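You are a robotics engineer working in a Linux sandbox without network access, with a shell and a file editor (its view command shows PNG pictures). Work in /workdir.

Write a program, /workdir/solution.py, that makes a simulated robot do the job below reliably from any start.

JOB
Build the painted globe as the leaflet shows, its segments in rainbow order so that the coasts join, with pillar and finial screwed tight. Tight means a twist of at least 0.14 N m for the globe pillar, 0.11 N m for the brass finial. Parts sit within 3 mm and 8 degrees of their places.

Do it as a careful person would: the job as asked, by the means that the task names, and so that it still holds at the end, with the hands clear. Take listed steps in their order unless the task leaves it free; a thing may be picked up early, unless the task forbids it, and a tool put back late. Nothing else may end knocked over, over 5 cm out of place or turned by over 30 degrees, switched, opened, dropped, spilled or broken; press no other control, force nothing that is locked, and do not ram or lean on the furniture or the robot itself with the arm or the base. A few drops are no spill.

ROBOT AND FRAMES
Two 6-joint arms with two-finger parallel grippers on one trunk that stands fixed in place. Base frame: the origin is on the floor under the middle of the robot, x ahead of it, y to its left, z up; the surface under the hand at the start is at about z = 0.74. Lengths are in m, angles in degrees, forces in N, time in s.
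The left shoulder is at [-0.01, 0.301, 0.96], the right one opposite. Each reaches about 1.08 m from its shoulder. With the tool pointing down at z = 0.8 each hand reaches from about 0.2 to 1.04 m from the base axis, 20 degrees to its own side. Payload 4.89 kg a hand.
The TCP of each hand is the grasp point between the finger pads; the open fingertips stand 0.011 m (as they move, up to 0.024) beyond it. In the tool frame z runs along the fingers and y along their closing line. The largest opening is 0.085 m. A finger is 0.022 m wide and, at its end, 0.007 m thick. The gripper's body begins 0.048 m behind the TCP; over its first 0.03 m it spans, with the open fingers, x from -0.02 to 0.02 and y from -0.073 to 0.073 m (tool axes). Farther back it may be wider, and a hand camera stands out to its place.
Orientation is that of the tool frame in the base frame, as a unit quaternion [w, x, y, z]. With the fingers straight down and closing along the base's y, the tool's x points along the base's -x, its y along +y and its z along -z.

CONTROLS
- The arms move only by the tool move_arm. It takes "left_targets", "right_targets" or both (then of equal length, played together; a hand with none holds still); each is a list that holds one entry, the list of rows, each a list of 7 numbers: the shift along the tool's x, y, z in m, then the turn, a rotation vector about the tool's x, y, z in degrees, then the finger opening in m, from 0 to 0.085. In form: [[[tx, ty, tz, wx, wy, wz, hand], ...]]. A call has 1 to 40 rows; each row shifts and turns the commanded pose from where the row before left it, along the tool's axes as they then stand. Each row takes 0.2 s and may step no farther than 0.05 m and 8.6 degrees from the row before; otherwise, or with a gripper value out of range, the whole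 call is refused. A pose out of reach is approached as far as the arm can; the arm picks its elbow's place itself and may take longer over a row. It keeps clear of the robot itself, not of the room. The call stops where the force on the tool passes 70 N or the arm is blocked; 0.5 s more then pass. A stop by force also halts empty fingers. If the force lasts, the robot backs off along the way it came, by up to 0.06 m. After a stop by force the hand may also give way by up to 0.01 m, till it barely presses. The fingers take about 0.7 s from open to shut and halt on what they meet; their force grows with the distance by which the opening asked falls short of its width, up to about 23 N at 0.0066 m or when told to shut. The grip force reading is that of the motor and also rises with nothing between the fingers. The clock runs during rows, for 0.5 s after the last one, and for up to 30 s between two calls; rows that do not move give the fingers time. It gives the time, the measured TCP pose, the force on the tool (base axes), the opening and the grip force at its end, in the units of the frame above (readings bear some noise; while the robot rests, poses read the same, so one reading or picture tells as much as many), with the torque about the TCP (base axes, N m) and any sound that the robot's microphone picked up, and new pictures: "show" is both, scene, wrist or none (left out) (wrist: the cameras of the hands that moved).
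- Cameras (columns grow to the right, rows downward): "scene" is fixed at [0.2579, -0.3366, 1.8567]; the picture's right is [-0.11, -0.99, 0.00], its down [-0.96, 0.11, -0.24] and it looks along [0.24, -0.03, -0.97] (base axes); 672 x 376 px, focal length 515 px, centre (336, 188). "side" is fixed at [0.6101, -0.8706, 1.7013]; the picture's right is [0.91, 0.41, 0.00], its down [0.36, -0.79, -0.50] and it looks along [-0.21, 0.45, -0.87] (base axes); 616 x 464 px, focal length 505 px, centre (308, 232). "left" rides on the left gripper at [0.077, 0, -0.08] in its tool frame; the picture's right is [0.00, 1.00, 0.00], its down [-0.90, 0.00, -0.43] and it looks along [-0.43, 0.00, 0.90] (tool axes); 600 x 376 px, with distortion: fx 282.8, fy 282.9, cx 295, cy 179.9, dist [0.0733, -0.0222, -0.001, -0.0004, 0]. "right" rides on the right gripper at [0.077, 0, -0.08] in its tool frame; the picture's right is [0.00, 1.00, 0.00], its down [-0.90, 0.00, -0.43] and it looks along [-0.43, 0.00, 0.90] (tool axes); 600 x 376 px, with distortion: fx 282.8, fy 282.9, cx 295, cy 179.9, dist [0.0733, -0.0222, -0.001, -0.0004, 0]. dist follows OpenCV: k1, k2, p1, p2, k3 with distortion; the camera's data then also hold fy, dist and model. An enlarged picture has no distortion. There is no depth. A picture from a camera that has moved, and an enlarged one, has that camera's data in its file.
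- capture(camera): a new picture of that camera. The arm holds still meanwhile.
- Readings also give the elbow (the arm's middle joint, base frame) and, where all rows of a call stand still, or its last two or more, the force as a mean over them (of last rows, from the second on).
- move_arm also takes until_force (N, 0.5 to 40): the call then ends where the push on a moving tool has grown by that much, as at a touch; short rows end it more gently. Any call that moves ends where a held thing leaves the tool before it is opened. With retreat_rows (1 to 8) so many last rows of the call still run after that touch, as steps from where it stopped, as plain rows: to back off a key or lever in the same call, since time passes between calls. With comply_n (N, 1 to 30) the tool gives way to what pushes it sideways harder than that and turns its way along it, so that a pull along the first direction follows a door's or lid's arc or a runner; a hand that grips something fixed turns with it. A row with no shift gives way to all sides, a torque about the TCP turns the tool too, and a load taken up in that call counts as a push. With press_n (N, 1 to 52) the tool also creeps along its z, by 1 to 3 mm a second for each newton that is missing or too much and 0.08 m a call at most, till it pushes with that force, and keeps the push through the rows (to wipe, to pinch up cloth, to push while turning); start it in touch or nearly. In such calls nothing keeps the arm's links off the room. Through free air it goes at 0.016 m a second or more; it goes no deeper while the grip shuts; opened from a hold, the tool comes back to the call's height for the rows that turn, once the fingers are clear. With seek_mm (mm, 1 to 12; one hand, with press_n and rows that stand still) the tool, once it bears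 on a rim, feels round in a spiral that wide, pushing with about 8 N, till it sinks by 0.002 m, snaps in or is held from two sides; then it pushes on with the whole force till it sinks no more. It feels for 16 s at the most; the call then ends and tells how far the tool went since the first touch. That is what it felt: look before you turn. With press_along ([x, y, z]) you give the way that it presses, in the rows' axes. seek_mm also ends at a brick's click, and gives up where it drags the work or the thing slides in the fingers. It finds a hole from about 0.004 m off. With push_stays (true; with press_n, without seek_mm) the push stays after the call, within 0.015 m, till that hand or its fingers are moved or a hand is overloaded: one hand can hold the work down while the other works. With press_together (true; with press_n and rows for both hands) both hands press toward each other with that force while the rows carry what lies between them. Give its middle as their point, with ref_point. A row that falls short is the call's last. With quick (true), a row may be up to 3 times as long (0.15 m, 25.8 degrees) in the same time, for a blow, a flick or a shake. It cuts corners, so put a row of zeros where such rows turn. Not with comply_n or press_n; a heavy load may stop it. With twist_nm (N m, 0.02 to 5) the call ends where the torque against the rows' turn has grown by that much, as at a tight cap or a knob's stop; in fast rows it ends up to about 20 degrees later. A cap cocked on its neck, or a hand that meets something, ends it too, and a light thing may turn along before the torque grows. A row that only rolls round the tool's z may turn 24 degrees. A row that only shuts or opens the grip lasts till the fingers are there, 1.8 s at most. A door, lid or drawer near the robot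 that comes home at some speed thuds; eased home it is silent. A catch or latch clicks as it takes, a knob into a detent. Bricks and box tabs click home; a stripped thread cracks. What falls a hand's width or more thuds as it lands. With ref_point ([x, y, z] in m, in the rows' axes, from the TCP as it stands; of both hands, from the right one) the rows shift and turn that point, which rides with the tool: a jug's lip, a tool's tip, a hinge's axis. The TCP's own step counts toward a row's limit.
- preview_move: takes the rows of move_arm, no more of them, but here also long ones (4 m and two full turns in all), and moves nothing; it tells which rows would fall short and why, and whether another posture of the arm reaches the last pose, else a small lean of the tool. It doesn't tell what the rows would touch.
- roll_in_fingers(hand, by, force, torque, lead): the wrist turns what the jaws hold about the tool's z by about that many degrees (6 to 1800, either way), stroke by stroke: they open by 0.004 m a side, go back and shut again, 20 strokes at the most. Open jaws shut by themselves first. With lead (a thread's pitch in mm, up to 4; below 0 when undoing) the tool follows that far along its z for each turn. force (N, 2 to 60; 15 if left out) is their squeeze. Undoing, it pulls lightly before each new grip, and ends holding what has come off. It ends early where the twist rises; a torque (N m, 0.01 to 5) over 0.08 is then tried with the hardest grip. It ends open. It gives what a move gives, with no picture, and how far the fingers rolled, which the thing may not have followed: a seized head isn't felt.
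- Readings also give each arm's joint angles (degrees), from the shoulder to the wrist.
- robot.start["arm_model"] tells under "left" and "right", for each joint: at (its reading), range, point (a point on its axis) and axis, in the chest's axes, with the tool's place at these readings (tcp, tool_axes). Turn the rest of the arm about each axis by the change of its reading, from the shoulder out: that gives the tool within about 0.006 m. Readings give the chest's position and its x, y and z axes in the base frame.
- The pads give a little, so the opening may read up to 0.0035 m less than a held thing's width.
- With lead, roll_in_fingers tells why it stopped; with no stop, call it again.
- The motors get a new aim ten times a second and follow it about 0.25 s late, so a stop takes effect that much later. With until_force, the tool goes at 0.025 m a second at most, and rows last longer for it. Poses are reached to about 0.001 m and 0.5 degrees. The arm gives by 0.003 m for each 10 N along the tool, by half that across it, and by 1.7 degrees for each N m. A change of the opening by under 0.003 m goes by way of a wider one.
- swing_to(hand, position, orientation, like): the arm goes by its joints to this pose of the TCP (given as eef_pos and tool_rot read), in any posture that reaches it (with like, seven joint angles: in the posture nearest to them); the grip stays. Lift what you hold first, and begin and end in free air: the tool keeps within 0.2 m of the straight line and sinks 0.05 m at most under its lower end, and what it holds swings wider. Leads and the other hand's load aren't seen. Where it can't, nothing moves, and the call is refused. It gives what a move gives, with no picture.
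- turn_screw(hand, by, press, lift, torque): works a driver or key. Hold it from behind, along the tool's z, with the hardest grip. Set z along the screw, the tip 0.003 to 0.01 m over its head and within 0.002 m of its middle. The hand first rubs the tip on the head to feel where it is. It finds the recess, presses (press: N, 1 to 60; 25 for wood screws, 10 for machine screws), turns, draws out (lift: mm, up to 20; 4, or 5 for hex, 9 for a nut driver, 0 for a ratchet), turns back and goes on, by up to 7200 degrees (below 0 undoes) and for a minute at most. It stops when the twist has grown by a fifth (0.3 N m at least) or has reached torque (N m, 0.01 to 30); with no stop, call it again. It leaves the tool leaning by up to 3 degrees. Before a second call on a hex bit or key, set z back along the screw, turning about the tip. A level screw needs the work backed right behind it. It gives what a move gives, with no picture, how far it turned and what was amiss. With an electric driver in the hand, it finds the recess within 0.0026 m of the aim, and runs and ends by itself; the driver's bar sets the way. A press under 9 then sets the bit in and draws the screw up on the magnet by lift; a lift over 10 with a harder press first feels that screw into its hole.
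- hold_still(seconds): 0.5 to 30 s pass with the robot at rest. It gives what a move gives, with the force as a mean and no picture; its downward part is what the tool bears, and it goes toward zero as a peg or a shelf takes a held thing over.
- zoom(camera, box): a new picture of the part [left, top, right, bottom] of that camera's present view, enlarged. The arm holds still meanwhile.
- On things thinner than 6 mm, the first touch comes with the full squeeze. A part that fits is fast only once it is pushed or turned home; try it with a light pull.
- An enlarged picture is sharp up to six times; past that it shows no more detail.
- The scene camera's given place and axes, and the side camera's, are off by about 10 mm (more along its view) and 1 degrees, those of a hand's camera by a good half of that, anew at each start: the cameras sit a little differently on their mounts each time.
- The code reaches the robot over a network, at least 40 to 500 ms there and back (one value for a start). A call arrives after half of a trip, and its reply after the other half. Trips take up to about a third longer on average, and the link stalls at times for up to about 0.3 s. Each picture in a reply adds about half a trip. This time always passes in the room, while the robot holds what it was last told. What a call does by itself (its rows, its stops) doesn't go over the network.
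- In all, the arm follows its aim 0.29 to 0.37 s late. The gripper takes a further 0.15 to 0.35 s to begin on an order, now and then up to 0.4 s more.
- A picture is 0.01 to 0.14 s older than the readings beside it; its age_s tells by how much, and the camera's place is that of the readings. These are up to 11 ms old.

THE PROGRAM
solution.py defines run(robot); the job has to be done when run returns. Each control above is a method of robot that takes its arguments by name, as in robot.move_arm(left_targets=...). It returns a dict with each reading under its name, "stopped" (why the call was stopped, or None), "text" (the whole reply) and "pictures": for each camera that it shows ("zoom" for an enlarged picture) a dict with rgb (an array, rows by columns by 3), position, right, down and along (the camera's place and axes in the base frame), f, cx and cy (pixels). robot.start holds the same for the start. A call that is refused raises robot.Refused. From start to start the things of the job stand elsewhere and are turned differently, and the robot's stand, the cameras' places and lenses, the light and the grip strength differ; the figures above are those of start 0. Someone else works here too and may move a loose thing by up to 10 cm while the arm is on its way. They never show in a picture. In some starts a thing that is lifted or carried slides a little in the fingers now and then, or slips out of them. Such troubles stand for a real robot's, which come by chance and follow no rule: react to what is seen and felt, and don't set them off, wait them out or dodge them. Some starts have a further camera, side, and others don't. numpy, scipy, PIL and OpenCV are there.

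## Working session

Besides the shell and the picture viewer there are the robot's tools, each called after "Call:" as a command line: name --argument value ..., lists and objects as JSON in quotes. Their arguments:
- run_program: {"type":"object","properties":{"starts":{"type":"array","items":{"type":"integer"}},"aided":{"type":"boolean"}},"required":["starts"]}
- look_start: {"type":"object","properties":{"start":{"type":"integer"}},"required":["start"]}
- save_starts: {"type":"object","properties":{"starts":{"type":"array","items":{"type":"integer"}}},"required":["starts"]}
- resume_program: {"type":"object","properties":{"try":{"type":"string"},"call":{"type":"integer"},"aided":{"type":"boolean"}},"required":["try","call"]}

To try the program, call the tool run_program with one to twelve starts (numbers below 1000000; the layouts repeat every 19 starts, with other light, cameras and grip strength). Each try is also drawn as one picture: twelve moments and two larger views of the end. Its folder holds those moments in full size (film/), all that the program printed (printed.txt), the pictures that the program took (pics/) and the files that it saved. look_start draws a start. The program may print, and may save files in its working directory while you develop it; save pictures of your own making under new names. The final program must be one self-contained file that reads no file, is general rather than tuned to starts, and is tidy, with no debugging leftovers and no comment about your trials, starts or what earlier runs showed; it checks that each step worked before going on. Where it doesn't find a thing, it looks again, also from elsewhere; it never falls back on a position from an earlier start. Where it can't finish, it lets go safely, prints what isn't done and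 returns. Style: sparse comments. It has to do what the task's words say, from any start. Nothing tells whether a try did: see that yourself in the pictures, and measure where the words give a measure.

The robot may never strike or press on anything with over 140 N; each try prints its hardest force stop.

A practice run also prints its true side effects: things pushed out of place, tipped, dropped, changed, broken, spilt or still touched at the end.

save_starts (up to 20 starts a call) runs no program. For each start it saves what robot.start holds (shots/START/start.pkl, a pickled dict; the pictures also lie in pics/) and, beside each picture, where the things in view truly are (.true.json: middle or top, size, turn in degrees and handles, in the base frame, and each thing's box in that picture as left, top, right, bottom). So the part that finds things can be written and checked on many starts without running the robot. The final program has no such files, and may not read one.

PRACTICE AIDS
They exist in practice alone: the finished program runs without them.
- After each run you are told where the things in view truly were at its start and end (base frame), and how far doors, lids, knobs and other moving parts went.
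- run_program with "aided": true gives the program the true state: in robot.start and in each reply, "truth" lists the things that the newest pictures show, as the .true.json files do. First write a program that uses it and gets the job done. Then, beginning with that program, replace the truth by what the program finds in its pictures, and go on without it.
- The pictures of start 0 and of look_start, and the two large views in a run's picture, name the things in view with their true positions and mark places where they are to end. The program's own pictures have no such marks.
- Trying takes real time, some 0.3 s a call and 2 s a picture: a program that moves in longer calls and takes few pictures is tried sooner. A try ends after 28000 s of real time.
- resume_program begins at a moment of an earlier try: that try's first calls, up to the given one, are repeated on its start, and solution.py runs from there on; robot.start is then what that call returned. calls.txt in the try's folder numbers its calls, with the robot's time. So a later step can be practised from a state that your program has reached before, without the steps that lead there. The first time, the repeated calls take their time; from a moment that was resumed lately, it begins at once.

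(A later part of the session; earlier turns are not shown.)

```bash
cd /workdir && sed -n 960,1400p solution.py
```

```text
        self.hover = max(0.035, shape.height - level + 0.01)
        self.cost = max(0, 11 - self.contact / MM) + 3 * (play < 10 * MM)

    @staticmethod
    def tip_height(lean):
        return (2 + 11 * abs(np.sin(np.radians(lean)))) * MM


class Planner:
    OVERHEAD, CARRY = 0.32, 0.122
    # Parts that right themselves when they are let go with up to this lean.
    RIGHTING = dict(south=40, finial=22)
    # Where the left hand waits, and where its upper arm then is.
    LEFT_HAND, LEFT_ARM = (0.36, 0.62, 1.15), np.linspace((0.19, 0.33, 0.96), (0.11, 0.2, 1.36), 10)

    def __init__(self, arm, room):
        self.arm, self.room = arm, room

    def supposing(self, name, pose=None):
        """A planner for the same room with this part elsewhere, or gone."""
        room = copy.copy(self.room)
        room.parts = {other: place for other, place in {**room.parts, name: pose}.items() if place}
        return Planner(self.arm, room)

    def clearance(self, tool, opening, without=(), load=None):
        """How far the arm, the hand and the load (points in the tool frame) keep from everything."""
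        posture = self.arm.posture(tool, 0)
        if not posture:
            return -1.0
        centres, radii = hand_shell(opening)
        links, load = along(posture[1], 0.03)[0], np.empty((0, 3)) if load is None else load
        centres = np.vstack([tool(centres), links, tool(load)])
        radii = np.r_[radii, np.full(len(links), 0.066), np.zeros(len(load))]
        gaps = np.minimum(self.room.distance(centres, without, within=0.1), self.room.above_clutter(centres)) - radii
        wrist_housing = self.room.distance(along(posture[1][1:3], 0.03)[0], without, table=False, within=0.12) - 0.092
        thick = radii > 0.01
        left_arm = np.linalg.norm(centres[thick] - self.LEFT_ARM[:, None], axis=2) - radii[thick] - 0.095
        return min(gaps.min(), wrist_housing.min(), left_arm.min())

    def can_enter(self, tool, opening, without=()):
        way = [tool, tool.backed(0.015)] + [tool.backed(0.035).shifted(UP * z) for z in (0, 0.03, 0.06, 0.1)]
        return all(map(self.arm.posture, way)) and all(self.clearance(pose, opening, without) > 0 for pose in way)

    def raised(self, tool, z):
        heights = np.arange(z, tool.p[2], -0.015)
        return next((tool.at_height(h) for h in heights if self.arm.posture(tool.at_height(h + 3 * MM))), tool)

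    def routes(self, start, goal, opening, load=None, without=()):
        """Ways up, across and down that clear everything, the lowest first."""
        lowest = hand_shell(opening)[0] if load is None else np.vstack([hand_shell(opening)[0], load])
        for height in self.room.table + self.CARRY + np.arange(0 if load is not None else 0.02, 0.22, 0.03):
            a, b = (self.raised(tool, height - (lowest @ tool.R[2]).min()) for tool in (start, goal))
            for bow in (0, 0.05, -0.05, 0.1, -0.1, 0.16, -0.16):
                way = self.arm.path(a, b, bow)
                if not way or bow and load is not None and not all(map(self.room.over_table, way)):
                    continue
                if all(self.clearance(tool, opening, without, load) > 8 * MM for tool in way):
                    yield [a, *way, goal]

    def way_out(self, name, tool, opening):
        """The least shift aside that lets a part on the table be lifted past whatever overhangs it."""
        body = self.room.parts[name](SHAPES[name].hull)
        enough = min(self.room.distance(body, [name], table=False).min(), 5 * MM) - 2 * MM

        def is_clear(shift):
            steps = np.array([shift / 2, *(shift + UP * z for z in np.arange(0, 0.14, 0.015))]) + UP * 4 * MM
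            return (self.room.distance(body + steps[:, None], [name], table=False).min() > enough
                    and all(self.clearance(tool.shifted(step), opening, [name]) > 0 for step in steps))

        shifts = [length * rot_z(angle)[:, 0] for length in (0.012, 0.025, 0.045) for angle in range(0, 360, 30)]
        on_table = name != "pillar" and body[:, 2].min() < self.room.table + 0.04
        return next(filter(is_clear, [np.zeros(3), *shifts] if on_table else ()), np.zeros(3))

    def viewpoints(self, points, without, taken):
        """Poses overhead from which the camera sees the points, from directions well apart from the views taken."""
        target, options = (points.min(axis=0) + points.max(axis=0)) / 2, []
        z = max(self.room.table + self.OVERHEAD, points[:, 2].max() + 0.13)
        points = points[::len(points) // 30 + 1]
        for azimuth, lean in itertools.product(range(0, 360, 30), (32, 22, 10)):
            sight = rot_z(azimuth) @ rot_y(lean) @ UP
            eye = target + sight * (z - CAMERA.p[2] - target[2]) / sight[2]
            seen = np.mean(self.room.in_sight(eye, points) & unhidden(points, eye, self.room.bodies(*without)))
            for yaw in range(0, 360, 30):
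                tool = Pose(eye, tool_down(yaw, 6)) @ Pose(-CAMERA.p)
                q = (tool @ CAMERA).local(points)
                at, posture = LENS_CENTRE + FOCAL * q[:, :2] / q[:, 2:], self.arm.posture(tool)
                if posture and posture[0][0] > Arm.LEAST_SWING + 7 and self.arm.posture(tool.shifted(UP * 0.01)):
                    framed = np.mean(((at > 12) & (at < (585, 235))).all(axis=1))
                    options.append((tool, sight, posture[0][3], seen * framed))

        def merit(option):
            tool, sight, roll, seen = option
            apart = min([np.linalg.norm(sight - unit(view.pose.p - target)) for view in taken] or [1.5 - sight[2]])
            return 2 * seen + apart - np.linalg.norm(tool.p - self.arm.aim.p) / 2 - abs(roll - self.arm.roll) / 800

        while options:
            best = max(options, key=merit)[0]
            yield best
            options = [option for option in options if np.linalg.norm(option[0].p - best.p) > 0.05]

    def grasp_to_fit(self, name):
        """A grasp from above that suits both the part's present place and its seat."""
        shape, pose, seat = SHAPES[name], self.room.parts[name], self.room.parts["foot"] @ SEATS[name]
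        if pose.tilt > 40:
            return None
        sides = [(0, 6.5 * MM), (180, -6.5 * MM)] if shape is SEGMENT else [(a, 0) for a in range(0, 360, 20)]
        # For the low parts the hand may lean, to keep the wrist off the finished globe.
        for leans in ((0,), (10, -10), (20, -20)) if shape in (NORTH, FINIAL) else ((0,),):
            options = []
            for (azimuth, shift), lean, play in itertools.product(sides, leans, (14 * MM, 5 * MM)):
                grasp = Grasp(shape, azimuth, lean, shift - np.sign(lean) * 7 * MM, shape.level, play)
                ends = [pose @ grasp.pose, seat @ grasp.pose][:2 if shape is SEGMENT else 1]
                if all(map(self.arm.posture, ends)) and self.can_enter(ends[0], grasp.opening):
                    rolls = [self.arm.posture(tool)[0][3] for tool in ends]
                    cramped = 1 - min(self.clearance(ends[0], grasp.opening, [name]) / 0.01, 1)
                    strain = np.abs(rolls).max() / 180
                    cost = grasp.cost + 2 * cramped + strain + 9 * strain ** 12 + np.ptp(rolls) / 180
                    options.append((cost, grasp))
            if options:
                return min(options, key=lambda option: option[0])[1]
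        return None

    def free_spots(self, name):
        """Places on the bare table with room for the part, the best first."""
        room = self.room
        gaps = room.distance(np.array([room.ground + UP * z for z in (0, 0.015, 0.125)]), [name], table=False)
        free = room.bare & (gaps.min(axis=0) > 5 * MM)
        space = ndimage.distance_transform_edt(free) * room.CELL
        reach = np.linalg.norm((room.ground - self.arm.base)[..., :2], axis=-1)
        away = np.linalg.norm(room.ground - room.parts.get(name, self.arm.aim).p, axis=-1)
        merit = np.minimum(space, 0.07) - 0.04 * away - 0.2 * np.maximum(np.abs(reach - 0.55) - 0.1, 0)
        # Should a part fall there, it must neither hit other things nor leave the table.
        for safe, wanted in ((room.top, 0.13), (~room.strangers, 0.22)):
            merit -= 0.4 * np.maximum(wanted - ndimage.distance_transform_edt(safe) * room.CELL, 0)
        for other, pose in room.parts.items():
            if other == "foot" or other != name and pose.tilt > 10:
                gap = np.linalg.norm(room.ground - pose(UP * SHAPES[other].height), axis=-1)
                merit -= 0.4 * np.maximum((0.22 if other == "foot" else 0.16) - gap, 0)
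        merit[space < (0.06 if name in ("south", "north") else 0.038)] = -1
        spots = []
        while len(spots) < 12 and merit.max() > -1:
            spots.append(room.ground.reshape(-1, 3)[merit.argmax()])
            merit[np.linalg.norm(room.ground - spots[-1], axis=-1) < 0.04] = -1
        return spots

    def resting(self, shape, spot, R):
        return Pose(spot - R @ shape.middle, R).at_height(self.room.table - (shape.hull @ R[2]).min())

    def place_to_stand(self, name, grip, opening, spots):
        """Where a part can be stood up by the tool at the pose grip in its frame, and then taken from above."""
        lean = np.clip(135 - grip.tilt, 0, self.RIGHTING.get(name, 0))
        R, options = turn(lean * unit(np.cross(UP, grip.R[:, 2]))), []
        if grip.tilt + lean < 109:
            return
        for (rank, spot), yaw in itertools.product(enumerate(spots), range(0, 360, 20)):
            place = self.resting(SHAPES[name], spot, rot_z(yaw) @ R)
            if posture := self.arm.posture(place @ grip):
                options.append((rank + abs(posture[0][2]) / 25 + (posture[0][3] / 130) ** 4, place))
        for _, place in sorted(options, key=lambda option: option[0]):
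            stands = [place @ Pose(R=R.T @ rot_z(error)) for error in (-5, 5)]
            if (self.can_enter(place @ grip, opening, [name])
                    and all(self.supposing(name, stand).grasp_to_fit(name) for stand in stands)):
                yield place

    def place_to_lie(self, name, grip, opening, spots, R):
        """Where a lying part can be laid with its handle toward the arm."""
        if name in (*RAINBOW, "finial"):
            R = turn(unit(np.cross(UP, R[:, 2])) * (90 - Pose(R=R).tilt)) @ R
        for off, spot in itertools.product((0, 30, -30, 60, -60, 100, -100), spots):
            place = self.resting(SHAPES[name], spot, rot_z(heading(self.arm.base - spot) + off - heading(R[:, 2])) @ R)
            body = place(SHAPES[name].hull)
            gaps = self.room.distance(np.array([body, body + UP * 0.1]), [name], table=False)
            if (self.room.bare[self.room.cells(body)].all() and gaps.min() > 8 * MM
                    and self.can_enter((place @ grip).shifted(UP * 2 * MM), opening, [name])):
                yield place

    def slanting_grasps(self, name):
        """The grasps on a part's handle that the hand can get to, the surest first."""
        shape, pose = SHAPES[name], self.room.parts[name]
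        levels = np.arange(max(shape.handle[1], shape.handle[2] - 25 * MM), shape.handle[1] - MM, -25 * MM)
        level_closing = heading(pose.R[2]) + np.array([0, 10, -10, 22, -22])
        azimuths = np.r_[level_closing, level_closing + 180] if pose.tilt > 20 else np.arange(0, 360, 30)
        grasps = [Grasp(shape, azimuth, lean, *rest)
                  for azimuth, lean in itertools.product(azimuths, range(-120, 121, 10))
                  if Pose(R=pose.R @ tool_down(azimuth, lean)).tilt > 120
                  for rest in itertools.product(np.arange(-9, 10, 3) * MM, levels, (14 * MM, 6 * MM))]
        grasps.sort(key=lambda g: g.cost + (g.lean / 30) ** 2 + ((180 - (pose @ g.pose).tilt) / 30) ** 2)
        served = set()
        for grasp in grasps:
            axes = tuple(grasp.pose.R.round(2).flat)
            if grasp.contact > 5.5 * MM and axes not in served and self.can_enter(pose @ grasp.pose, grasp.opening):
                served.add(axes)
                yield grasp

    def stand_ups(self, name):
        spots = self.free_spots(name)
        for grasp in self.slanting_grasps(name):
            for place in itertools.islice(self.place_to_stand(name, grasp.pose, grasp.opening, spots), 4):
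                yield grasp, place

    def regrasps(self, name):
        """Grasps and places to stand the part up in the open, then those to lay it where that can be done."""
        yield from self.stand_ups(name)
        spots, R = self.free_spots(name), self.room.parts[name].R
        for grasp in itertools.islice(self.slanting_grasps(name), 6):
            for place in itertools.islice(self.place_to_lie(name, grasp.pose, grasp.opening, spots, R), 6):
                if any(self.supposing(name, place).stand_ups(name)):
                    yield grasp, place

    def can_slide(self, name, tool, opening, shift):
        room, body = self.room, self.room.parts[name](SHAPES[name].hull)
        bodies = body + np.linspace(0, 1, 9)[:, None, None] * shift
        gaps = np.minimum(room.distance(bodies, [name], table=False), room.above_clutter(bodies) + 4 * MM).min(axis=1)
        return (gaps.min() > min(gaps[0], 2 * MM) - MM and room.top[room.cells(bodies[-1])].all()
                and all(self.can_enter(tool.shifted(share * shift), opening, [name]) for share in (1, 0.7, 0.35)))

    def slides(self, name):
        """Pinches across a lying segment's body, each with its width, its opening and a shift that it can make."""
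        pose = self.room.parts[name]
        frame = Pose(pose(SEGMENT.middle), rot_z(heading(pose.R[:, 2]))).at_height(pose(SEGMENT.hull)[:, 2].min())
        body = frame.local(pose(SEGMENT.creases[0]))
        shifts = [length * frame.R @ rot_z(angle)[:, 0]
                  for length in (0.06, 0.09, 0.035) for angle in (180, 150, 210, 120, 240, 90, 270, 45, 315, 0)]
        leans, stations = (0, -20, 20, -28, -35, 35, -50), (-0.005, -0.02, 0.01, -0.035)
        for lift, lean, station in itertools.product((0, 5 * MM), leans, stations):
            across = body[np.abs(body[:, 0] - station) < 0.014, 1]
            width = np.ptp(across) - lift
            opening = round(min(width + 0.018, WIDE), 3)
            tip = [station, (across.min() + across.max()) / 2, lift + Grasp.tip_height(lean)]
            for side in (1, -1):
                tool = (frame @ Pose(tip, tool_down(90 - 90 * side, side * lean))).backed(finger_reach(width))
                for shift in shifts if self.can_enter(tool, opening) else ():
                    if self.can_slide(name, tool, opening, shift):
                        yield tool, width, opening, shift

    def drags(self, name, further=2):
        """Slides that free the knob at once, then those that do so with one or two more."""
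        slides, afterwards = [], {}
        for slide in self.slides(name):
            shift = tuple(slide[-1])
            if shift not in afterwards:
                plan = self.supposing(name, self.room.parts[name].shifted(shift))
                afterwards[shift] = plan, any(plan.regrasps(name))
                slides.append(slide)
            if afterwards[shift][1]:
                yield slide
        for more, slide in itertools.product(range(further), slides[:6]):
            if any(afterwards[tuple(slide[-1])][0].drags(name, more)):
                yield slide

    def collar_grips(self, sweep):
        """Slanting grips on the pillar's collar that can turn clockwise by the sweep, the roomiest first."""
        pillar, options = self.room.parts["pillar"], []
        for yaw, lean in itertools.product(range(0, 360, 8), (-60, 42)):
            tool = Pose(pillar(UP * 38.5 * MM), tool_down(yaw, lean)).backed(0.01)
            turned = [tool.turned(rot_z(-angle), pillar.p) for angle in np.linspace(0, sweep, 3)]
            if all(map(self.arm.posture, turned)) and all(map(self.arm.path, turned, turned[1:])):
                space = min(self.clearance(pose, 0.056, ["foot", "pillar"]) for pose in turned)
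                lean_of_wrist = max(abs(self.arm.posture(pose)[0][2]) for pose in turned)
                if space > 0:
                    options.append((lean_of_wrist / 90 - min(space, 0.02) / 0.01, turned))
        for _, turned in sorted(options, key=lambda option: option[0]):
            if all(self.can_enter(pose, 0.056) for pose in turned):
                yield turned[0]


# ---------------------------------------------------------------- looking

class Lookout:
    """Keeps the room's map and the globe's pose up to date with the right hand's camera."""
    # Camera place (x, y), heading and lean of a sweep over the table within reach.
    SWEEP = [(0.38, -0.6, 0, 20), (0.38, -0.4, 0, 20), (0.36, -0.18, 0, 20), (0.36, 0.04, 0, 20), (0.37, 0.23, 0, 24),
             (0.46, 0.12, 10, 34), (0.44, 0.2, -80, 10), (0.64, 0.1, -90, 14), (0.44, -0.08, -80, 14),
             (0.7, -0.24, -90, 14), (0.44, -0.44, -80, 14), (0.7, -0.62, -20, 10), (0.72, -0.76, 110, 14),
             (0.44, -0.68, 70, 14), (0.66, -0.44, 125, 14), (0.46, -0.28, 60, 16), (0.7, -0.08, 100, 14),
             (0.6, -0.05, 170, 15)]
    LOOSE = ("north", *RAINBOW, "south", "pillar", "finial")
    SURE = 0.45

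    def __init__(self, robot):
        self.arm = Arm(robot, "right")
        self.room = self.plan = self.globe = None
        self.placed = ["foot"]
        self.held, self.in_hand, self.taken_from = None, Pose(), Pose()
        self.started, self.tight, self.doubted = None, None, Pose()
        self.sweeps, self.levelled = 0, False

    def check_hold(self):
        if self.held and self.arm.width < SHAPES[self.held].handle[0]:
            name, self.held = self.held, None
            raise Trouble(f"{name} slipped out of the fingers")

    def go(self, *way, **options):
        stopped = self.arm.move(*way, **options)
        self.check_hold()
        if stopped and "left the tool" in stopped:
            stopped = self.arm.move(*way, **options)
        if stopped and not options.keys() & {"until_force", "twist_nm"}:
            raise Trouble(stopped)
        return stopped

    def travel(self, goal):
        """Goes there over everything else; says whether there was a way."""
        load = self.in_hand(SHAPES[self.held].hull) if self.held else None
        opening = round(max(self.arm.width, self.arm.opening), 3)
        for way in itertools.islice(self.plan.routes(self.arm.aim, goal, opening, load), 4):
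            if self.arm.can_follow(way):
                self.go(*way, step=0.03 if self.held else 0.045)
                return True
        return False

    def close_ups(self, points, without):
        self.arm.opening, views = WIDE, []
        for tool in itertools.islice(self.plan.viewpoints(points, without, views), 10):
            if self.travel(tool):
                views.append(self.arm.picture(points, 0.012))
            if len(views) == 3:
                break
        return views

    def sweep(self, table):
        arm, views, poses = self.arm, [], []
        arm.opening = WIDE
        shift, swivel = [(0, 0), (0.03, 20), (0.015, -20)][self.sweeps % 3]
        self.sweeps += 1
        for x, y, yaw, lean in self.SWEEP:
            eye = [x + shift * np.sign(0.55 - x), y - shift * np.sign(y + 0.25), table + 0.45]
            tool = Pose(eye, tool_down(yaw + swivel, 15 - lean)) @ Pose(-CAMERA.p)
            way = next(filter(None, (arm.path(arm.aim, tool, bow) for bow in (0, 0.06, -0.06))), None)
            if way:
                self.go(*way, step=0.045)
                views.append(arm.picture())
                poses.append(arm.pose)
        if not self.room:
            arm.align(views, poses)
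        return views

    def survey(self):
        """Maps the table and finds every part that isn't in the globe yet."""
        first = self.room is None
        table, before = (0.74, {}) if first else (self.room.table, self.room.parts)
        views = self.sweep(table)
        mount, points = calibrate(views)
        if first:
            self.arm.mount = mount
            self.arm.light = light_colour(views, plane_grid((0.35, -0.65), (0.7, 0.2), 0.01, table))
            for view in views:
                view.adjust(self.arm.mount, self.arm.light)
        if self.globe:
            points = points[np.linalg.norm((points - self.globe.p)[:, :2], axis=1) > 0.09]
        leaflets = LEAFLET.find(views, points, table)
        leaflets += [old for old in ([] if first else self.room.leaflets)
                     if all(np.linalg.norm(old.p - new.p) > 0.2 for new in leaflets)]
        self.room = Room(table, views, leaflets)
        self.plan = Planner(self.arm, self.room)
        if self.started:
            self.room.parts[self.started] = before[self.started]
        self.find_globe(views)
        doubtful = {}
        for name in [name for name in self.LOOSE if name not in self.room.parts]:
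            finder = Finder(name, self.room, views)
            found = [finder.sharpen(before.get(name, self.globe @ SEATS[name]))]
            if found[0][1] < 0.6:
                found = best_first(found + finder.search())
            if found[0][1] < self.SURE:
                found = best_first(found + self.search_globe(name, views))
            if found[0][1] > 0.35:
                self.room.parts[name] = found[0][0]
            if found[0][1] < 0.6 or name == "finial":
                doubtful[name] = found
        for name, found in doubtful.items():
            self.choose(name, found)
        self.room.map_ground(views)

    def search_globe(self, name, views):
        """Looks for a part that fell onto the south cap or onto the segments."""
        levels = [SEATS[above].p[2] for below, above in (("south", "red"), ("orange", "north")) if below in self.placed]
        return [candidate for level in levels
                for candidate in Finder(name, self.room, views, level).search(self.globe.p - 0.11, self.globe.p + 0.11)]

    def choose(self, name, found):
        """Looks closely at each likely place of a part and keeps the best."""
        shape, visited, best = SHAPES[name], [], (None, self.SURE)
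        for pose, score in found:
            middle = pose(shape.middle)
            if len(visited) > 2 or best[1] > 0.6 or score < 0.1:
                break
            if any(np.linalg.norm(middle - other) < 0.03 for other in visited):
                continue
            visited.append(middle)
            finder = Finder(name, self.room, self.close_ups(pose(shape.hull), [name]))
            results = [finder.sharpen(pose), *finder.search(middle - 0.08, middle + 0.08)]
            best = max([best, *results], key=lambda candidate: candidate[1])
        self.room.parts.pop(name, None)
        if best[0]:
            self.room.parts[name] = best[0]

    def fit_globe(self, guess, views, others=(), reach=6 * MM):
        group = Group([(SHAPES[name], SEATS[name]) for name in self.placed])
        swivel = 0 if "south" not in self.placed else 8 if len(views) > 1 else 0.5
        slack = [5, 5, 0 if self.levelled else 2, 0, 0, swivel]
        return fit_edges(group, guess, views, slack, others=[*self.room.bodies(*self.placed), *others], reach=reach)

    def set_globe(self, pose):
        if self.started:
            self.room.parts[self.started] = pose @ self.globe.inv() @ self.room.parts[self.started]
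        self.globe = pose
        self.room.parts.update({name: pose @ SEATS[name] for name in self.placed})

    def find_globe(self, views):
        fits = [self.fit_globe(self.globe, views)] if self.globe else []
        if not fits or fits[0][1] < 0.65:
            feet = [pose @ SEATS[name].inv() for name in sorted({"foot", *self.placed[-2:]})
                    for pose, _ in Finder(name, self.room, views, SEATS[name].p[2]).search()[:2]]
            yaws = range(0, 360 if "red" in self.placed else 45 if "south" in self.placed else 1, 15)
            for foot in feet:
                turned = [Pose(foot.p, rot_z(yaw)).at_height(self.room.table) for yaw in yaws]
                turned.sort(key=lambda pose: -self.colours_agree(pose, views))
                fits += [self.fit_globe(pose, views) for pose in turned[:3]]
        if not fits or max(support for _, support in fits) < 0.5:
            raise Trouble("the foot was not found")
        self.set_globe(max(fits, key=lambda fit: fit[1])[0])

    def colours_agree(self, globe, views):
        seats = [(name, globe @ SEATS[name]) for name in RAINBOW if name in self.placed]
        return sum(Finder(name, self.room, views).likeness(seat.R[None], seat.p[None])[0] for name, seat in seats)

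    def globe_points(self):
        names = self.placed + [self.started] * bool(self.started)
        return np.vstack([self.room.parts[name](SHAPES[name].hull) for name in names])

    def look_at_globe(self):
        views = self.close_ups(self.globe_points(), [self.started, *self.placed])
        pose, support = self.fit_globe(self.globe, views, reach=10 * MM)
        if support < 0.5:
            raise Trouble("the globe is not where it was")
        self.set_globe(pose)
        self.check_segments(views)
        return views

    def check_segments(self, views):
```

```bash
cd /workdir && sed -n 1400,1875p solution.py
```

```text
    def check_segments(self, views):
        """Makes sure that the segments set so far are still there, unless something lies on top of them."""
        if self.room.distance(self.globe(SEATS["finial"].p), ["pillar", "south", *RAINBOW]) < 0.05:
            return
        tops = SEGMENT.skin[0][SEGMENT.skin[2] == "own"]
        gone = [name for name in RAINBOW
                if name in self.placed and self.room.vote(views, self.room.parts[name](tops), name).mean() < 0.03]
        if gone:
            self.placed, self.started = [name for name in self.placed if name not in gone], None
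            raise Trouble(f"{gone[0]} is no longer in the globe")

    def level(self):
        """Touches the foot's stud, to make the heights that the camera sees agree with those of the fingers."""
        arm, stud = self.arm, self.globe(UP * (FOOT.height + finger_reach(0)))
        arm.opening = 0.0
        facing = heading(-arm.aim.R[:, 0])
        tools = (Pose(stud + UP * 8 * MM, tool_down(facing + yaw)) for yaw in range(0, 360, 30))
        there = any(self.plan.can_enter(tool, 0.0) and self.travel(tool) for tool in tools)
        if not (there and any(arm.press(depth, 3) for depth in (0.016, MM, MM))):
            raise Trouble("the foot's stud is not where it was seen")
        error = UP * (arm.pose.p[2] - stud[2])
        self.go(arm.aim.shifted(UP * 0.1))
        if abs(error[2]) > 6 * MM:
            raise Trouble("the fingers missed the foot's stud")
        arm.mount = CAMERA.inv() @ Pose(-error) @ CAMERA @ arm.mount
        self.room.parts = {name: pose.shifted(error) for name, pose in self.room.parts.items()}
        self.set_globe(self.globe.shifted(error))
        self.room.table, self.levelled = self.globe.p[2], True

    def inspect(self, views):
        """Measures the part last left on the globe; says whether it sits in its place."""
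        name = self.started
        shape, seat, finder = SHAPES[name], self.globe @ SEATS[name], Finder(name, self.room, views)
        guesses = [self.room.parts[name]] + [seat.shifted(UP * z) for z in (0, 5 * MM, 9 * MM)]
        pose, support = max((finder.fit(guess, 5 * MM) for guess in guesses), key=lambda fit: fit[1])
        off = seat.inv() @ pose
        if support < 0.5:
            self.started = None
            raise Trouble(f"{name} is not on the globe")
        self.room.parts[name] = pose
        return np.linalg.norm(off(shape.middle) - shape.middle) < 2.4 * MM and off.tilt < 4

    def locate(self, name):
        if name not in self.room.parts:
            raise Trouble(f"{name} was not found")
        shape, pose = SHAPES[name], self.room.parts[name]
        finder = Finder(name, self.room, self.close_ups(pose(shape.hull), [name]))
        found = [finder.sharpen(pose)]
        if found[0][1] < 0.62:
            found += finder.search(pose(shape.middle) - 0.08, pose(shape.middle) + 0.08)
        pose, score = max(found, key=lambda candidate: candidate[1])
        if score < self.SURE or len(finder.views) < 2:
            raise Trouble(f"{name} is not where it was")
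        self.room.parts[name] = Pose(pose.p, rot_z(pose.yaw)) if pose.tilt < 2.5 else pose


# ---------------------------------------------------------------- handling

class Handler(Lookout):
    """Picks parts up and sets them down."""

    def pick(self, name, grasp):
        arm, shape, guess = self.arm, SHAPES[name], self.room.parts[name]
        arm.opening = grasp.opening
        if not self.travel((guess @ grasp.pose).backed(grasp.hover)):
            raise Trouble(f"there is no way to {name}")
        slack = [1.2, 1.2, 0.4, *[0.5 * (guess.tilt > 1)] * 2, 1.5]
        pose, support = fit_edges(shape, guess, [arm.picture(guess(shape.hull))], slack,
                                  others=self.room.bodies(name), reach=4 * MM)
        if support < 0.45 and np.linalg.norm(guess.p - self.doubted.p) > 4 * MM:
            self.doubted = guess
            raise Trouble(f"{name} has been moved")
        self.taken_from = guess if support < 0.45 else pose
        tool = self.taken_from @ grasp.pose
        way = [tool.backed(distance) for distance in (grasp.hover - 5 * MM, 9 * MM, 5 * MM, 2 * MM, 0)]
        if self.go(*way, step=5 * MM, until_force=7):
            if np.linalg.norm(arm.pose.p - tool.p) > 3 * MM:
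                self.go(tool.backed(grasp.hover), step=0.01)
                raise Trouble(f"the fingers met something at {name}")
            self.go(arm.aim.backed(MM))
        arm.grip(0)
        if abs(arm.width - 2 * shape.handle[0]) > 3.5 * MM:
            arm.grip(grasp.opening)
            self.go(tool.backed(0.035), step=0.01)
            raise Trouble(f"the fingers missed {name}")
        self.held, self.in_hand = name, grasp.pose.inv().shifted(-tool.local(arm.pose.p) * [1, 0, 1])
        self.started = None if self.started == name else self.started
        aside = self.plan.way_out(name, tool, round(arm.width, 3))
        del self.room.parts[name]
        if aside.any():
            self.go(tool.shifted(UP * 4 * MM), tool.shifted(UP * 4 * MM + aside), step=5 * MM, until_force=6)
        self.go(arm.aim.shifted(UP * 0.02), step=5 * MM)

    def look_in_hand(self):
        """Measures how the part sits between the fingers."""
        shape = SHAPES[self.held]
        view = self.arm.picture((self.arm.pose @ self.in_hand)(shape.hull), 8 * MM)
        # The part may slide along its own axis and turn about it, or swing about the pads.
        x, _, z = -self.in_hand.R[:, 2]
        pads = view.tool @ Pose(UP * 0.017, rot_y(np.degrees(np.arctan2(x, z))))
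        best, slack = (view.tool @ self.in_hand, 0.0), [2.5, 0.4, 5, 0.7, 4, 4]
        for drop, swing in ((0, 0), (4, 0), (0, 8), (0, -8), (8, 0), (2, 18), (2, -18), (16, 0)):
            guess = pads @ Pose(UP * drop * MM, rot_y(swing)) @ pads.inv() @ view.tool @ self.in_hand
            fit = fit_edges(shape, guess, [view], slack, pads)
            best = max(best, fit, key=lambda found: found[1])
            if best[1] > 0.78:
                break
        best = fit_edges(shape, best[0], [view], slack, pads, reach=2 * MM)
        if best[1] < 0.45:
            raise Trouble(f"{self.held} sits badly in the fingers")
        self.in_hand = view.tool.inv() @ best[0]

    def tool_for(self, place):
        """The tool pose that brings the held part there."""
        return place @ self.in_hand.inv()

    def height(self):
        return (self.arm.pose @ self.in_hand).p[2]

    def lower(self, z, force):
        """Lowers the held part gently until it rests, at about that height; gives how far it stays above."""
        for _ in range(3):
            if self.arm.press(max(self.height() - z, 0) + 2.5 * MM, force):
                break
        left = self.height() - z
        self.arm.press(MM, 1)
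        self.check_hold()
        return left

    def let_go(self, play):
        name, self.held = self.held, None
        self.room.parts[name] = self.arm.pose @ self.in_hand
        self.arm.grip(round(2 * SHAPES[name].handle[0] + play, 4))

    def put_down(self, place, play=12 * MM):
        if not self.travel(self.tool_for(place.shifted(UP * 0.03))):
            raise Trouble(f"there is no way to set {self.held} down")
        self.look_in_hand()
        self.go(*(self.tool_for(place.shifted(UP * z)) for z in (0.02, 5 * MM)), step=5 * MM, twist=3)
        self.lower(place.p[2], 2.5)
        self.let_go(play)
        self.go(self.arm.aim.shifted(UP * MM), self.arm.aim.shifted(UP * 3 * MM).backed(0.035), step=8 * MM)

    def shift_part(self, name):
        """Stands a part up where it is easy to take, or brings it nearer to that; says whether there was a way."""
        pose = self.room.parts[name]
        for grasp, place in self.plan.regrasps(name):
            start, end = pose @ grasp.pose, place @ grasp.pose
            load = grasp.pose.inv()(SHAPES[name].hull)
            there = next(self.plan.routes(self.arm.aim, start.backed(0.035), grasp.opening), None)
            across = there and next(self.plan.routes(start, end, grasp.opening, load, [name]), None)
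            if across and self.arm.can_follow([*there, start, *across, end.backed(0.045)]):
                self.pick(name, grasp)
                self.put_down(place, grasp.opening - 2 * SHAPES[name].handle[0])
                return True
        return False

    def neighbours(self, point, within):
        """The loose parts near a point, the nearest first."""
        gaps = {name: SHAPES[name].distance(pose.local(point)) for name, pose in self.room.parts.items()
                if name not in (self.started, *self.placed)}
        return sorted((name for name in gaps if gaps[name] < within), key=gaps.get)

    def unblock(self, name):
        """Moves a part that keeps the hand from this one."""
        others = self.neighbours(self.room.parts[name](UP * SHAPES[name].height), 0.15)
        for other in others:
            if other != name and any(self.plan.supposing(other).regrasps(name)):
                self.locate(other)
                if self.shift_part(other):
                    return True
        return False

    def drag(self, name):
        """Slides a lying segment out of a corner; says whether there was a way."""
        arm, pose = self.arm, self.room.parts[name]
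        for tool, width, opening, shift in self.plan.drags(name) if name in RAINBOW and pose.tilt > 60 else ():
            arm.opening = opening
            if not self.travel(tool.backed(0.06)):
                continue
            if not self.go(tool, step=5 * MM, until_force=7):
                arm.grip(width - 5 * MM)
                self.go(tool.shifted(shift), step=5 * MM, until_force=8)
                self.room.parts[name] = pose.shifted(arm.aim.p - tool.p)
                arm.grip(opening)
            self.go(arm.aim.backed(0.06), step=0.01)
            return True
        return False

    def fetch(self, name):
        for _ in range(5):
            self.locate(name)
            grasp = self.plan.grasp_to_fit(name)
            if grasp:
                return self.pick(name, grasp)
            if not (self.shift_part(name) or self.unblock(name) or self.drag(name)):
                raise Trouble(f"{name} cannot be taken where it lies")
        raise Trouble(f"{name} could not be stood up")

    def empty_hand(self):
        name, spots = self.held, self.plan.free_spots(self.held)
        opening, grip = round(self.arm.width + 12 * MM, 3), self.in_hand.inv()
        places = itertools.chain(self.plan.place_to_stand(name, grip, opening, spots),
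                                 self.plan.place_to_lie(name, grip, opening, spots, (self.arm.pose @ self.in_hand).R))
        for place in itertools.chain(itertools.islice(places, 12), [self.taken_from]):
            if self.travel(self.tool_for(place.shifted(UP * 0.03))):
                self.lower(place.p[2], 2.5)
                self.let_go(12 * MM)
                return self.go(self.arm.aim.backed(0.035), step=8 * MM)
        raise Trouble(f"there is no room to set {name} down")

    def stand_clear(self):
        if self.held:
            self.empty_hand()
        elif self.arm.opening < self.arm.width - MM:
            self.arm.grip(min(round(self.arm.width + 12 * MM, 3), WIDE))
        low, high = (self.plan.raised(self.arm.aim, self.room.table + z) for z in (0.18, 0.36))
        ways = [[high]] + [[low, high.shifted([aside / 3, -aside, 0])] for aside in (0.06, 0.12)]
        self.go(*next(filter(self.arm.can_follow, ways), [high]), step=0.02)


# ---------------------------------------------------------------- building

class Builder(Handler):
    # How far each part sinks over its stud, rod or key, and how much of that is thread.
    ENTRY = dict(pillar=(12 * MM, 6 * MM), south=(160 * MM, 0), north=(53 * MM, 0), finial=(10 * MM, 6 * MM),
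                 **dict.fromkeys(RAINBOW, (9 * MM, 0)))
    NUDGES = [rot_z(angle)[:, 0] * radius * MM for radius, angles in
              ((0, (0, 0)), (1.2, range(0, 360, 60)), (2.2, range(15, 360, 45))) for angle in angles]

    def bring(self, seat, shift, **options):
        """Moves the held part's bottom to this shift from its seat, without turning the tool."""
        lever = self.arm.pose.R @ self.in_hand.p
        return self.go(Pose(seat(shift) - lever, self.arm.aim.R), **options)

    def line_up(self, seat, shift):
        """Measures the globe and the held part once more, and sets the part upright at the shift from its seat."""
        self.look_in_hand()
        view = self.arm.picture(self.globe_points())
        pose, support = self.fit_globe(self.globe, [view], [(SHAPES[self.held], view.tool @ self.in_hand)], 3 * MM)
        moved = np.linalg.norm((pose @ seat).p - (self.globe @ seat).p)
        if support < 0.45 or moved > 5 * MM:
            raise Trouble("the globe has been moved")
        self.set_globe(self.globe.toward(pose, 0.5 if moved < 1.2 * MM else 1))
        tool = self.tool_for(self.globe @ seat @ Pose(shift))
        if tool.tilt < (148 if self.held in ("north", "finial") else 168) or not self.arm.posture(tool, 0):
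            raise Trouble(f"{self.held} hangs askew")
        if np.linalg.norm(turn_of(self.arm.pose.R.T @ tool.R)) > 0.7:
            self.go(tool, tool, step=5 * MM, twist=2)
        return self.globe @ seat

    def settle(self, seat, shift):
        """Poses are reached with some scatter, so this comes down again until the part is well centred."""
        for _ in range(6):
            tool = Pose(seat(shift) - self.arm.pose.R @ self.in_hand.p, self.arm.aim.R)
            self.go(tool.shifted(UP * MM), tool, step=3 * MM)
            if np.linalg.norm((self.arm.pose.p - tool.p)[:2]) < 0.45 * MM:
                break

    def sink(self, seat, nudge):
        """Lowers the held part over its stud, rod or key; says whether it went in."""
        entry, thread = self.ENTRY[self.held]
        self.settle(seat, nudge + UP * (entry + 3 * MM))
        if entry > 0.03 and not self.arm.press(0.019, 4):
            self.go(self.arm.aim.shifted(UP * (seat.p[2] + 6 * MM - self.height())), step=4 * MM, until_force=9)
        left = self.lower(seat.p[2] + thread, 4)
        return left < 2 * MM

    def insert(self, seat_in_globe, near):
        """Goes in from the shift near, and again a little aside where the part catches."""
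        gate = np.array([near[0] / 6, 0, self.ENTRY[self.held][0] + 4 * MM])
        for nudge in self.NUDGES[:8 if self.held in RAINBOW else None]:
            seat = self.line_up(seat_in_globe, near)
            if not self.bring(seat, gate, step=5 * MM, until_force=5) and self.sink(seat, nudge + [gate[0] / 16, 0, 0]):
                self.started = self.held
                return
            self.go(self.arm.aim.shifted(UP * max(seat(gate)[2] - self.height(), 0)), step=5 * MM)
            self.bring(seat, near, step=5 * MM)
        raise Trouble(f"{self.held} does not go into its place")

    def set_segment(self, name):
        seat = self.globe @ SEATS[name]
        lift = self.room.table + Planner.CARRY - seat.p[2]
        near = [0.03, 0, lift]
        if self.travel(self.tool_for(seat @ Pose([0.1, 0, lift]))):
            self.go(self.tool_for(seat @ Pose(near)), step=0.015)
        elif not self.travel(self.tool_for(seat @ Pose(near))):
            raise Trouble("there is no way to the globe")
        self.insert(SEATS[name], near)
        self.let_go(4.5 * MM)
        self.go(self.arm.aim.shifted(UP * 0.02), step=5 * MM)
        self.go(self.arm.aim.shifted(UP * 0.06), step=0.02)

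    def set_on_axis(self, name):
        arm, near = self.arm, UP * (self.ENTRY[name][0] + 0.018)
        part = arm.aim @ self.in_hand
        seat = Pose(self.globe(SEATS[name].p), rot_z(part.yaw + arm.roll - np.clip(arm.roll, -90, 90)))
        aside = (part.p - seat.p) * [1, 1, 0]
        if name != "pillar" and np.linalg.norm(aside) > 0.22:
            self.travel(self.tool_for(seat.shifted(0.16 * unit(aside)).at_height(self.room.table + Planner.CARRY)))
        if not self.travel(self.tool_for(seat.shifted(near))):
            raise Trouble("there is no way to the globe")
        self.insert(self.globe.inv() @ seat, near)
        self.let_go(12 * MM)

    def centre_on(self, name, roll):
        """Puts the open fingers round a part on its thread; gives how far it still has to go down."""
        shape, view = SHAPES[name], self.arm.picture(self.globe_points())
        globe, support = self.fit_globe(self.globe, [view])
        seat = globe @ SEATS[name]
        pose, upright = fit_edges(shape, seat.at_height(self.room.parts[name].p[2]), [view], [0.3, 0.3, 3, 0, 0, 0],
                                  others=self.room.bodies(name), reach=3 * MM)
        if min(support, upright) < 0.45:
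            raise Trouble(f"{name} is not on its thread")
        self.set_globe(globe)
        self.room.parts[name] = pose
        self.go(self.grip_from_above(name), step=5 * MM)
        self.roll(roll - self.arm.roll)
        return pose.p[2] - seat.p[2]

    def grip_from_above(self, name):
        shape = SHAPES[name]
        grasp = Grasp(shape, heading(-self.arm.aim.R[:, 0]), 0, 0, shape.level, 0)
        return Pose(self.room.parts[name].p) @ grasp.pose

    def roll(self, angle, pitch=0.0, twist=22, **options):
        way = [self.arm.aim @ Pose(UP * pitch * a / 360, rot_z(a)) for a in np.linspace(0, angle, 4)[1:]]
        return self.go(*way, twist=twist, **options)

    def spin_down(self, name, pitch, squeeze):
        """Turns a part down its thread, stroke by stroke, until it bears."""
        width, lefts, bears = 2 * SHAPES[name].handle[0], [np.inf] * 2, False
        self.arm.opening = round(width + 12 * MM, 4)
        if np.linalg.norm(self.arm.aim.p - self.grip_from_above(name).p) > 0.02:
            above = self.grip_from_above(name).backed(0.06)
            if not any(self.travel(above @ Pose(R=rot_z(angle))) for angle in (0, 90, -90)):
                raise Trouble(f"there is no way to {name}")
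        for _ in range(14):
            lefts.append(self.centre_on(name, -162))
            if lefts[-1] < 2.5 * MM and bears or max(lefts[-3:]) < 0.3 * MM:
                return
            self.arm.grip(width - squeeze)
            bears = self.roll(324, pitch, twist=18, twist_nm=0.05)
            self.arm.grip(round(width + 12 * MM, 4))
        raise Trouble(f"{name} does not screw down")

    def turn_tight(self, sweep, step, wanted, dip):
        """Grips, bears down so that the foot holds, and turns in steps until the wanted twist is felt at rest."""
        arm, axis = self.arm, self.globe.p
        arm.grip(0)
        self.go(arm.aim.shifted(-UP * dip))
        for _ in range(int(sweep / step)):
            if not arm.can_follow([arm.aim.turned(rot_z(-step), axis)]):
                return
            self.go(arm.aim.turned(rot_z(-step), axis), twist=1.5)
            twists = [arm.twist_about(axis)]
            while len(twists) < 4 and np.mean(twists) > wanted - 0.02:
                self.go(arm.aim)
                twists.append(arm.twist_about(axis))
            if np.mean(twists) > wanted:
                self.tight = self.started
                print(f"The {self.tight} holds a twist of {np.mean(twists):.2f} N m.")
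                return

    def make_room_at_collar(self):
        """Moves the part that keeps the hand from the pillar's collar."""
        tall = [name for name in self.neighbours(self.globe.p, 0.3) if SHAPES[name].height > 0.05]
        for name in sorted(tall, key=lambda other: not any(self.plan.supposing(other).collar_grips(16))):
            self.locate(name)
            if self.shift_part(name):
                return
        raise Trouble("there is no room for the hand at the pillar's collar")

    def screw_pillar(self):
        """The rod is too thin to carry the twist, so the last turn is made by the wooden collar."""
        arm = self.arm
        for _ in range(5):
            self.spin_down("pillar", 1.25 * MM, 8 * MM)
            self.stand_clear()
            self.look_at_globe()
            self.room.parts["pillar"], arm.opening = self.globe @ SEATS["pillar"], 0.056
            grips = ((tool, sweep) for sweep in (32, 16) for tool in self.plan.collar_grips(sweep))
            tool, sweep = next((grip for grip in grips if self.travel(grip[0].backed(0.035))), (None, 0))
            if not tool:
                self.make_room_at_collar()
                continue
            if not self.go(tool, step=5 * MM, until_force=8):
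                self.turn_tight(sweep, 4, 0.18, 1.5 * MM)
                arm.grip(0.056)
            self.go(arm.aim.backed(5 * MM).shifted(UP * 0.03), step=0.01)
            if self.tight == "pillar":
                return
            self.stand_clear()
        raise Trouble("the pillar does not get tight")

    def screw_finial(self):
        self.spin_down("finial", MM, 2.5 * MM)
        self.centre_on("finial", -60)
        self.turn_tight(150, 2.5, 0.15, 3 * MM)
        self.arm.grip(0.036)
        if self.tight != "finial":
            raise Trouble("the finial does not get tight")

    def add(self, name):
        screw = {"pillar": self.screw_pillar, "finial": self.screw_finial}.get(name)
        if not (self.started == name and (self.inspect(self.look_at_globe()) or screw)):
            if self.started:
                self.take_back(name)
            else:
                self.free(name)
                self.fetch(name)
            (self.set_segment if name in RAINBOW else self.set_on_axis)(name)
        if screw and self.tight != name:
            screw()
        self.stand_clear()
        views = self.look_at_globe()
        if not self.inspect(views):
            self.tight = None
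            raise Trouble(f"{name} does not sit in its place")
        self.placed.append(name)
        self.started = None
        if name == "south":
            # The rainbow starts on the key that leaves the last gap facing the robot.
            self.globe = Pose(self.globe.p, rot_z(225 + wrap(self.room.parts[name].yaw, 45)))
        self.set_globe(self.fit_globe(self.globe, views, reach=3 * MM)[0])

    def take_back(self, name):
        grasp = self.plan.grasp_to_fit(name)
        if not grasp:
            raise Trouble(f"{name} cannot be taken off the globe again")
        self.pick(name, grasp)

    def free(self, name):
        """Stands up any part that leans on this one, or lies where the globe will be in the way."""
        for other, pose in list(self.room.parts.items()):
            if other != name and name in self.room.parts and pose.tilt > 10:
                leans = SHAPES[name].distance(self.room.parts[name].local(pose(SHAPES[other].hull))).min() < 4 * MM
                handle = pose(UP * SHAPES[other].height)
                if leans or name == "pillar" and np.linalg.norm(handle - self.globe.p) < 0.17:
                    self.locate(other)
                    self.shift_part(other)

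    def missing(self):
        return [name for name in SEATS if name not in self.placed]

    def build(self):
        setbacks, mapped = [], False
        while self.missing() and setbacks.count(self.missing()[0]) < 8:
            try:
                if not mapped:
                    if self.room:
                        self.stand_clear()
                    self.survey()
                    self.look_at_globe()
                    if not self.levelled:
                        self.level()
                    mapped = True
                self.add(self.missing()[0])
            except (*SETBACKS, self.arm.robot.Refused) as trouble:
                print(f"Looking again: {trouble}")
                setbacks.append(self.missing()[0])
                mapped = False


def run(robot):
    left = Arm(robot, "left")
    left.move(left.aim.at_height(1.12), Pose(Planner.LEFT_HAND, left.aim.R))
    builder = Builder(robot)
    builder.arm.move(builder.arm.aim.at_height(1.06), Pose([0.46, -0.55, 1.11], builder.arm.aim.R))
    builder.build()
    try:
        if builder.room:
            builder.stand_clear()
    except (*SETBACKS, robot.Refused) as trouble:
        print(trouble)
    print(f"Not done: {', '.join(builder.missing())}" if builder.missing() else "The globe is built.")
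```

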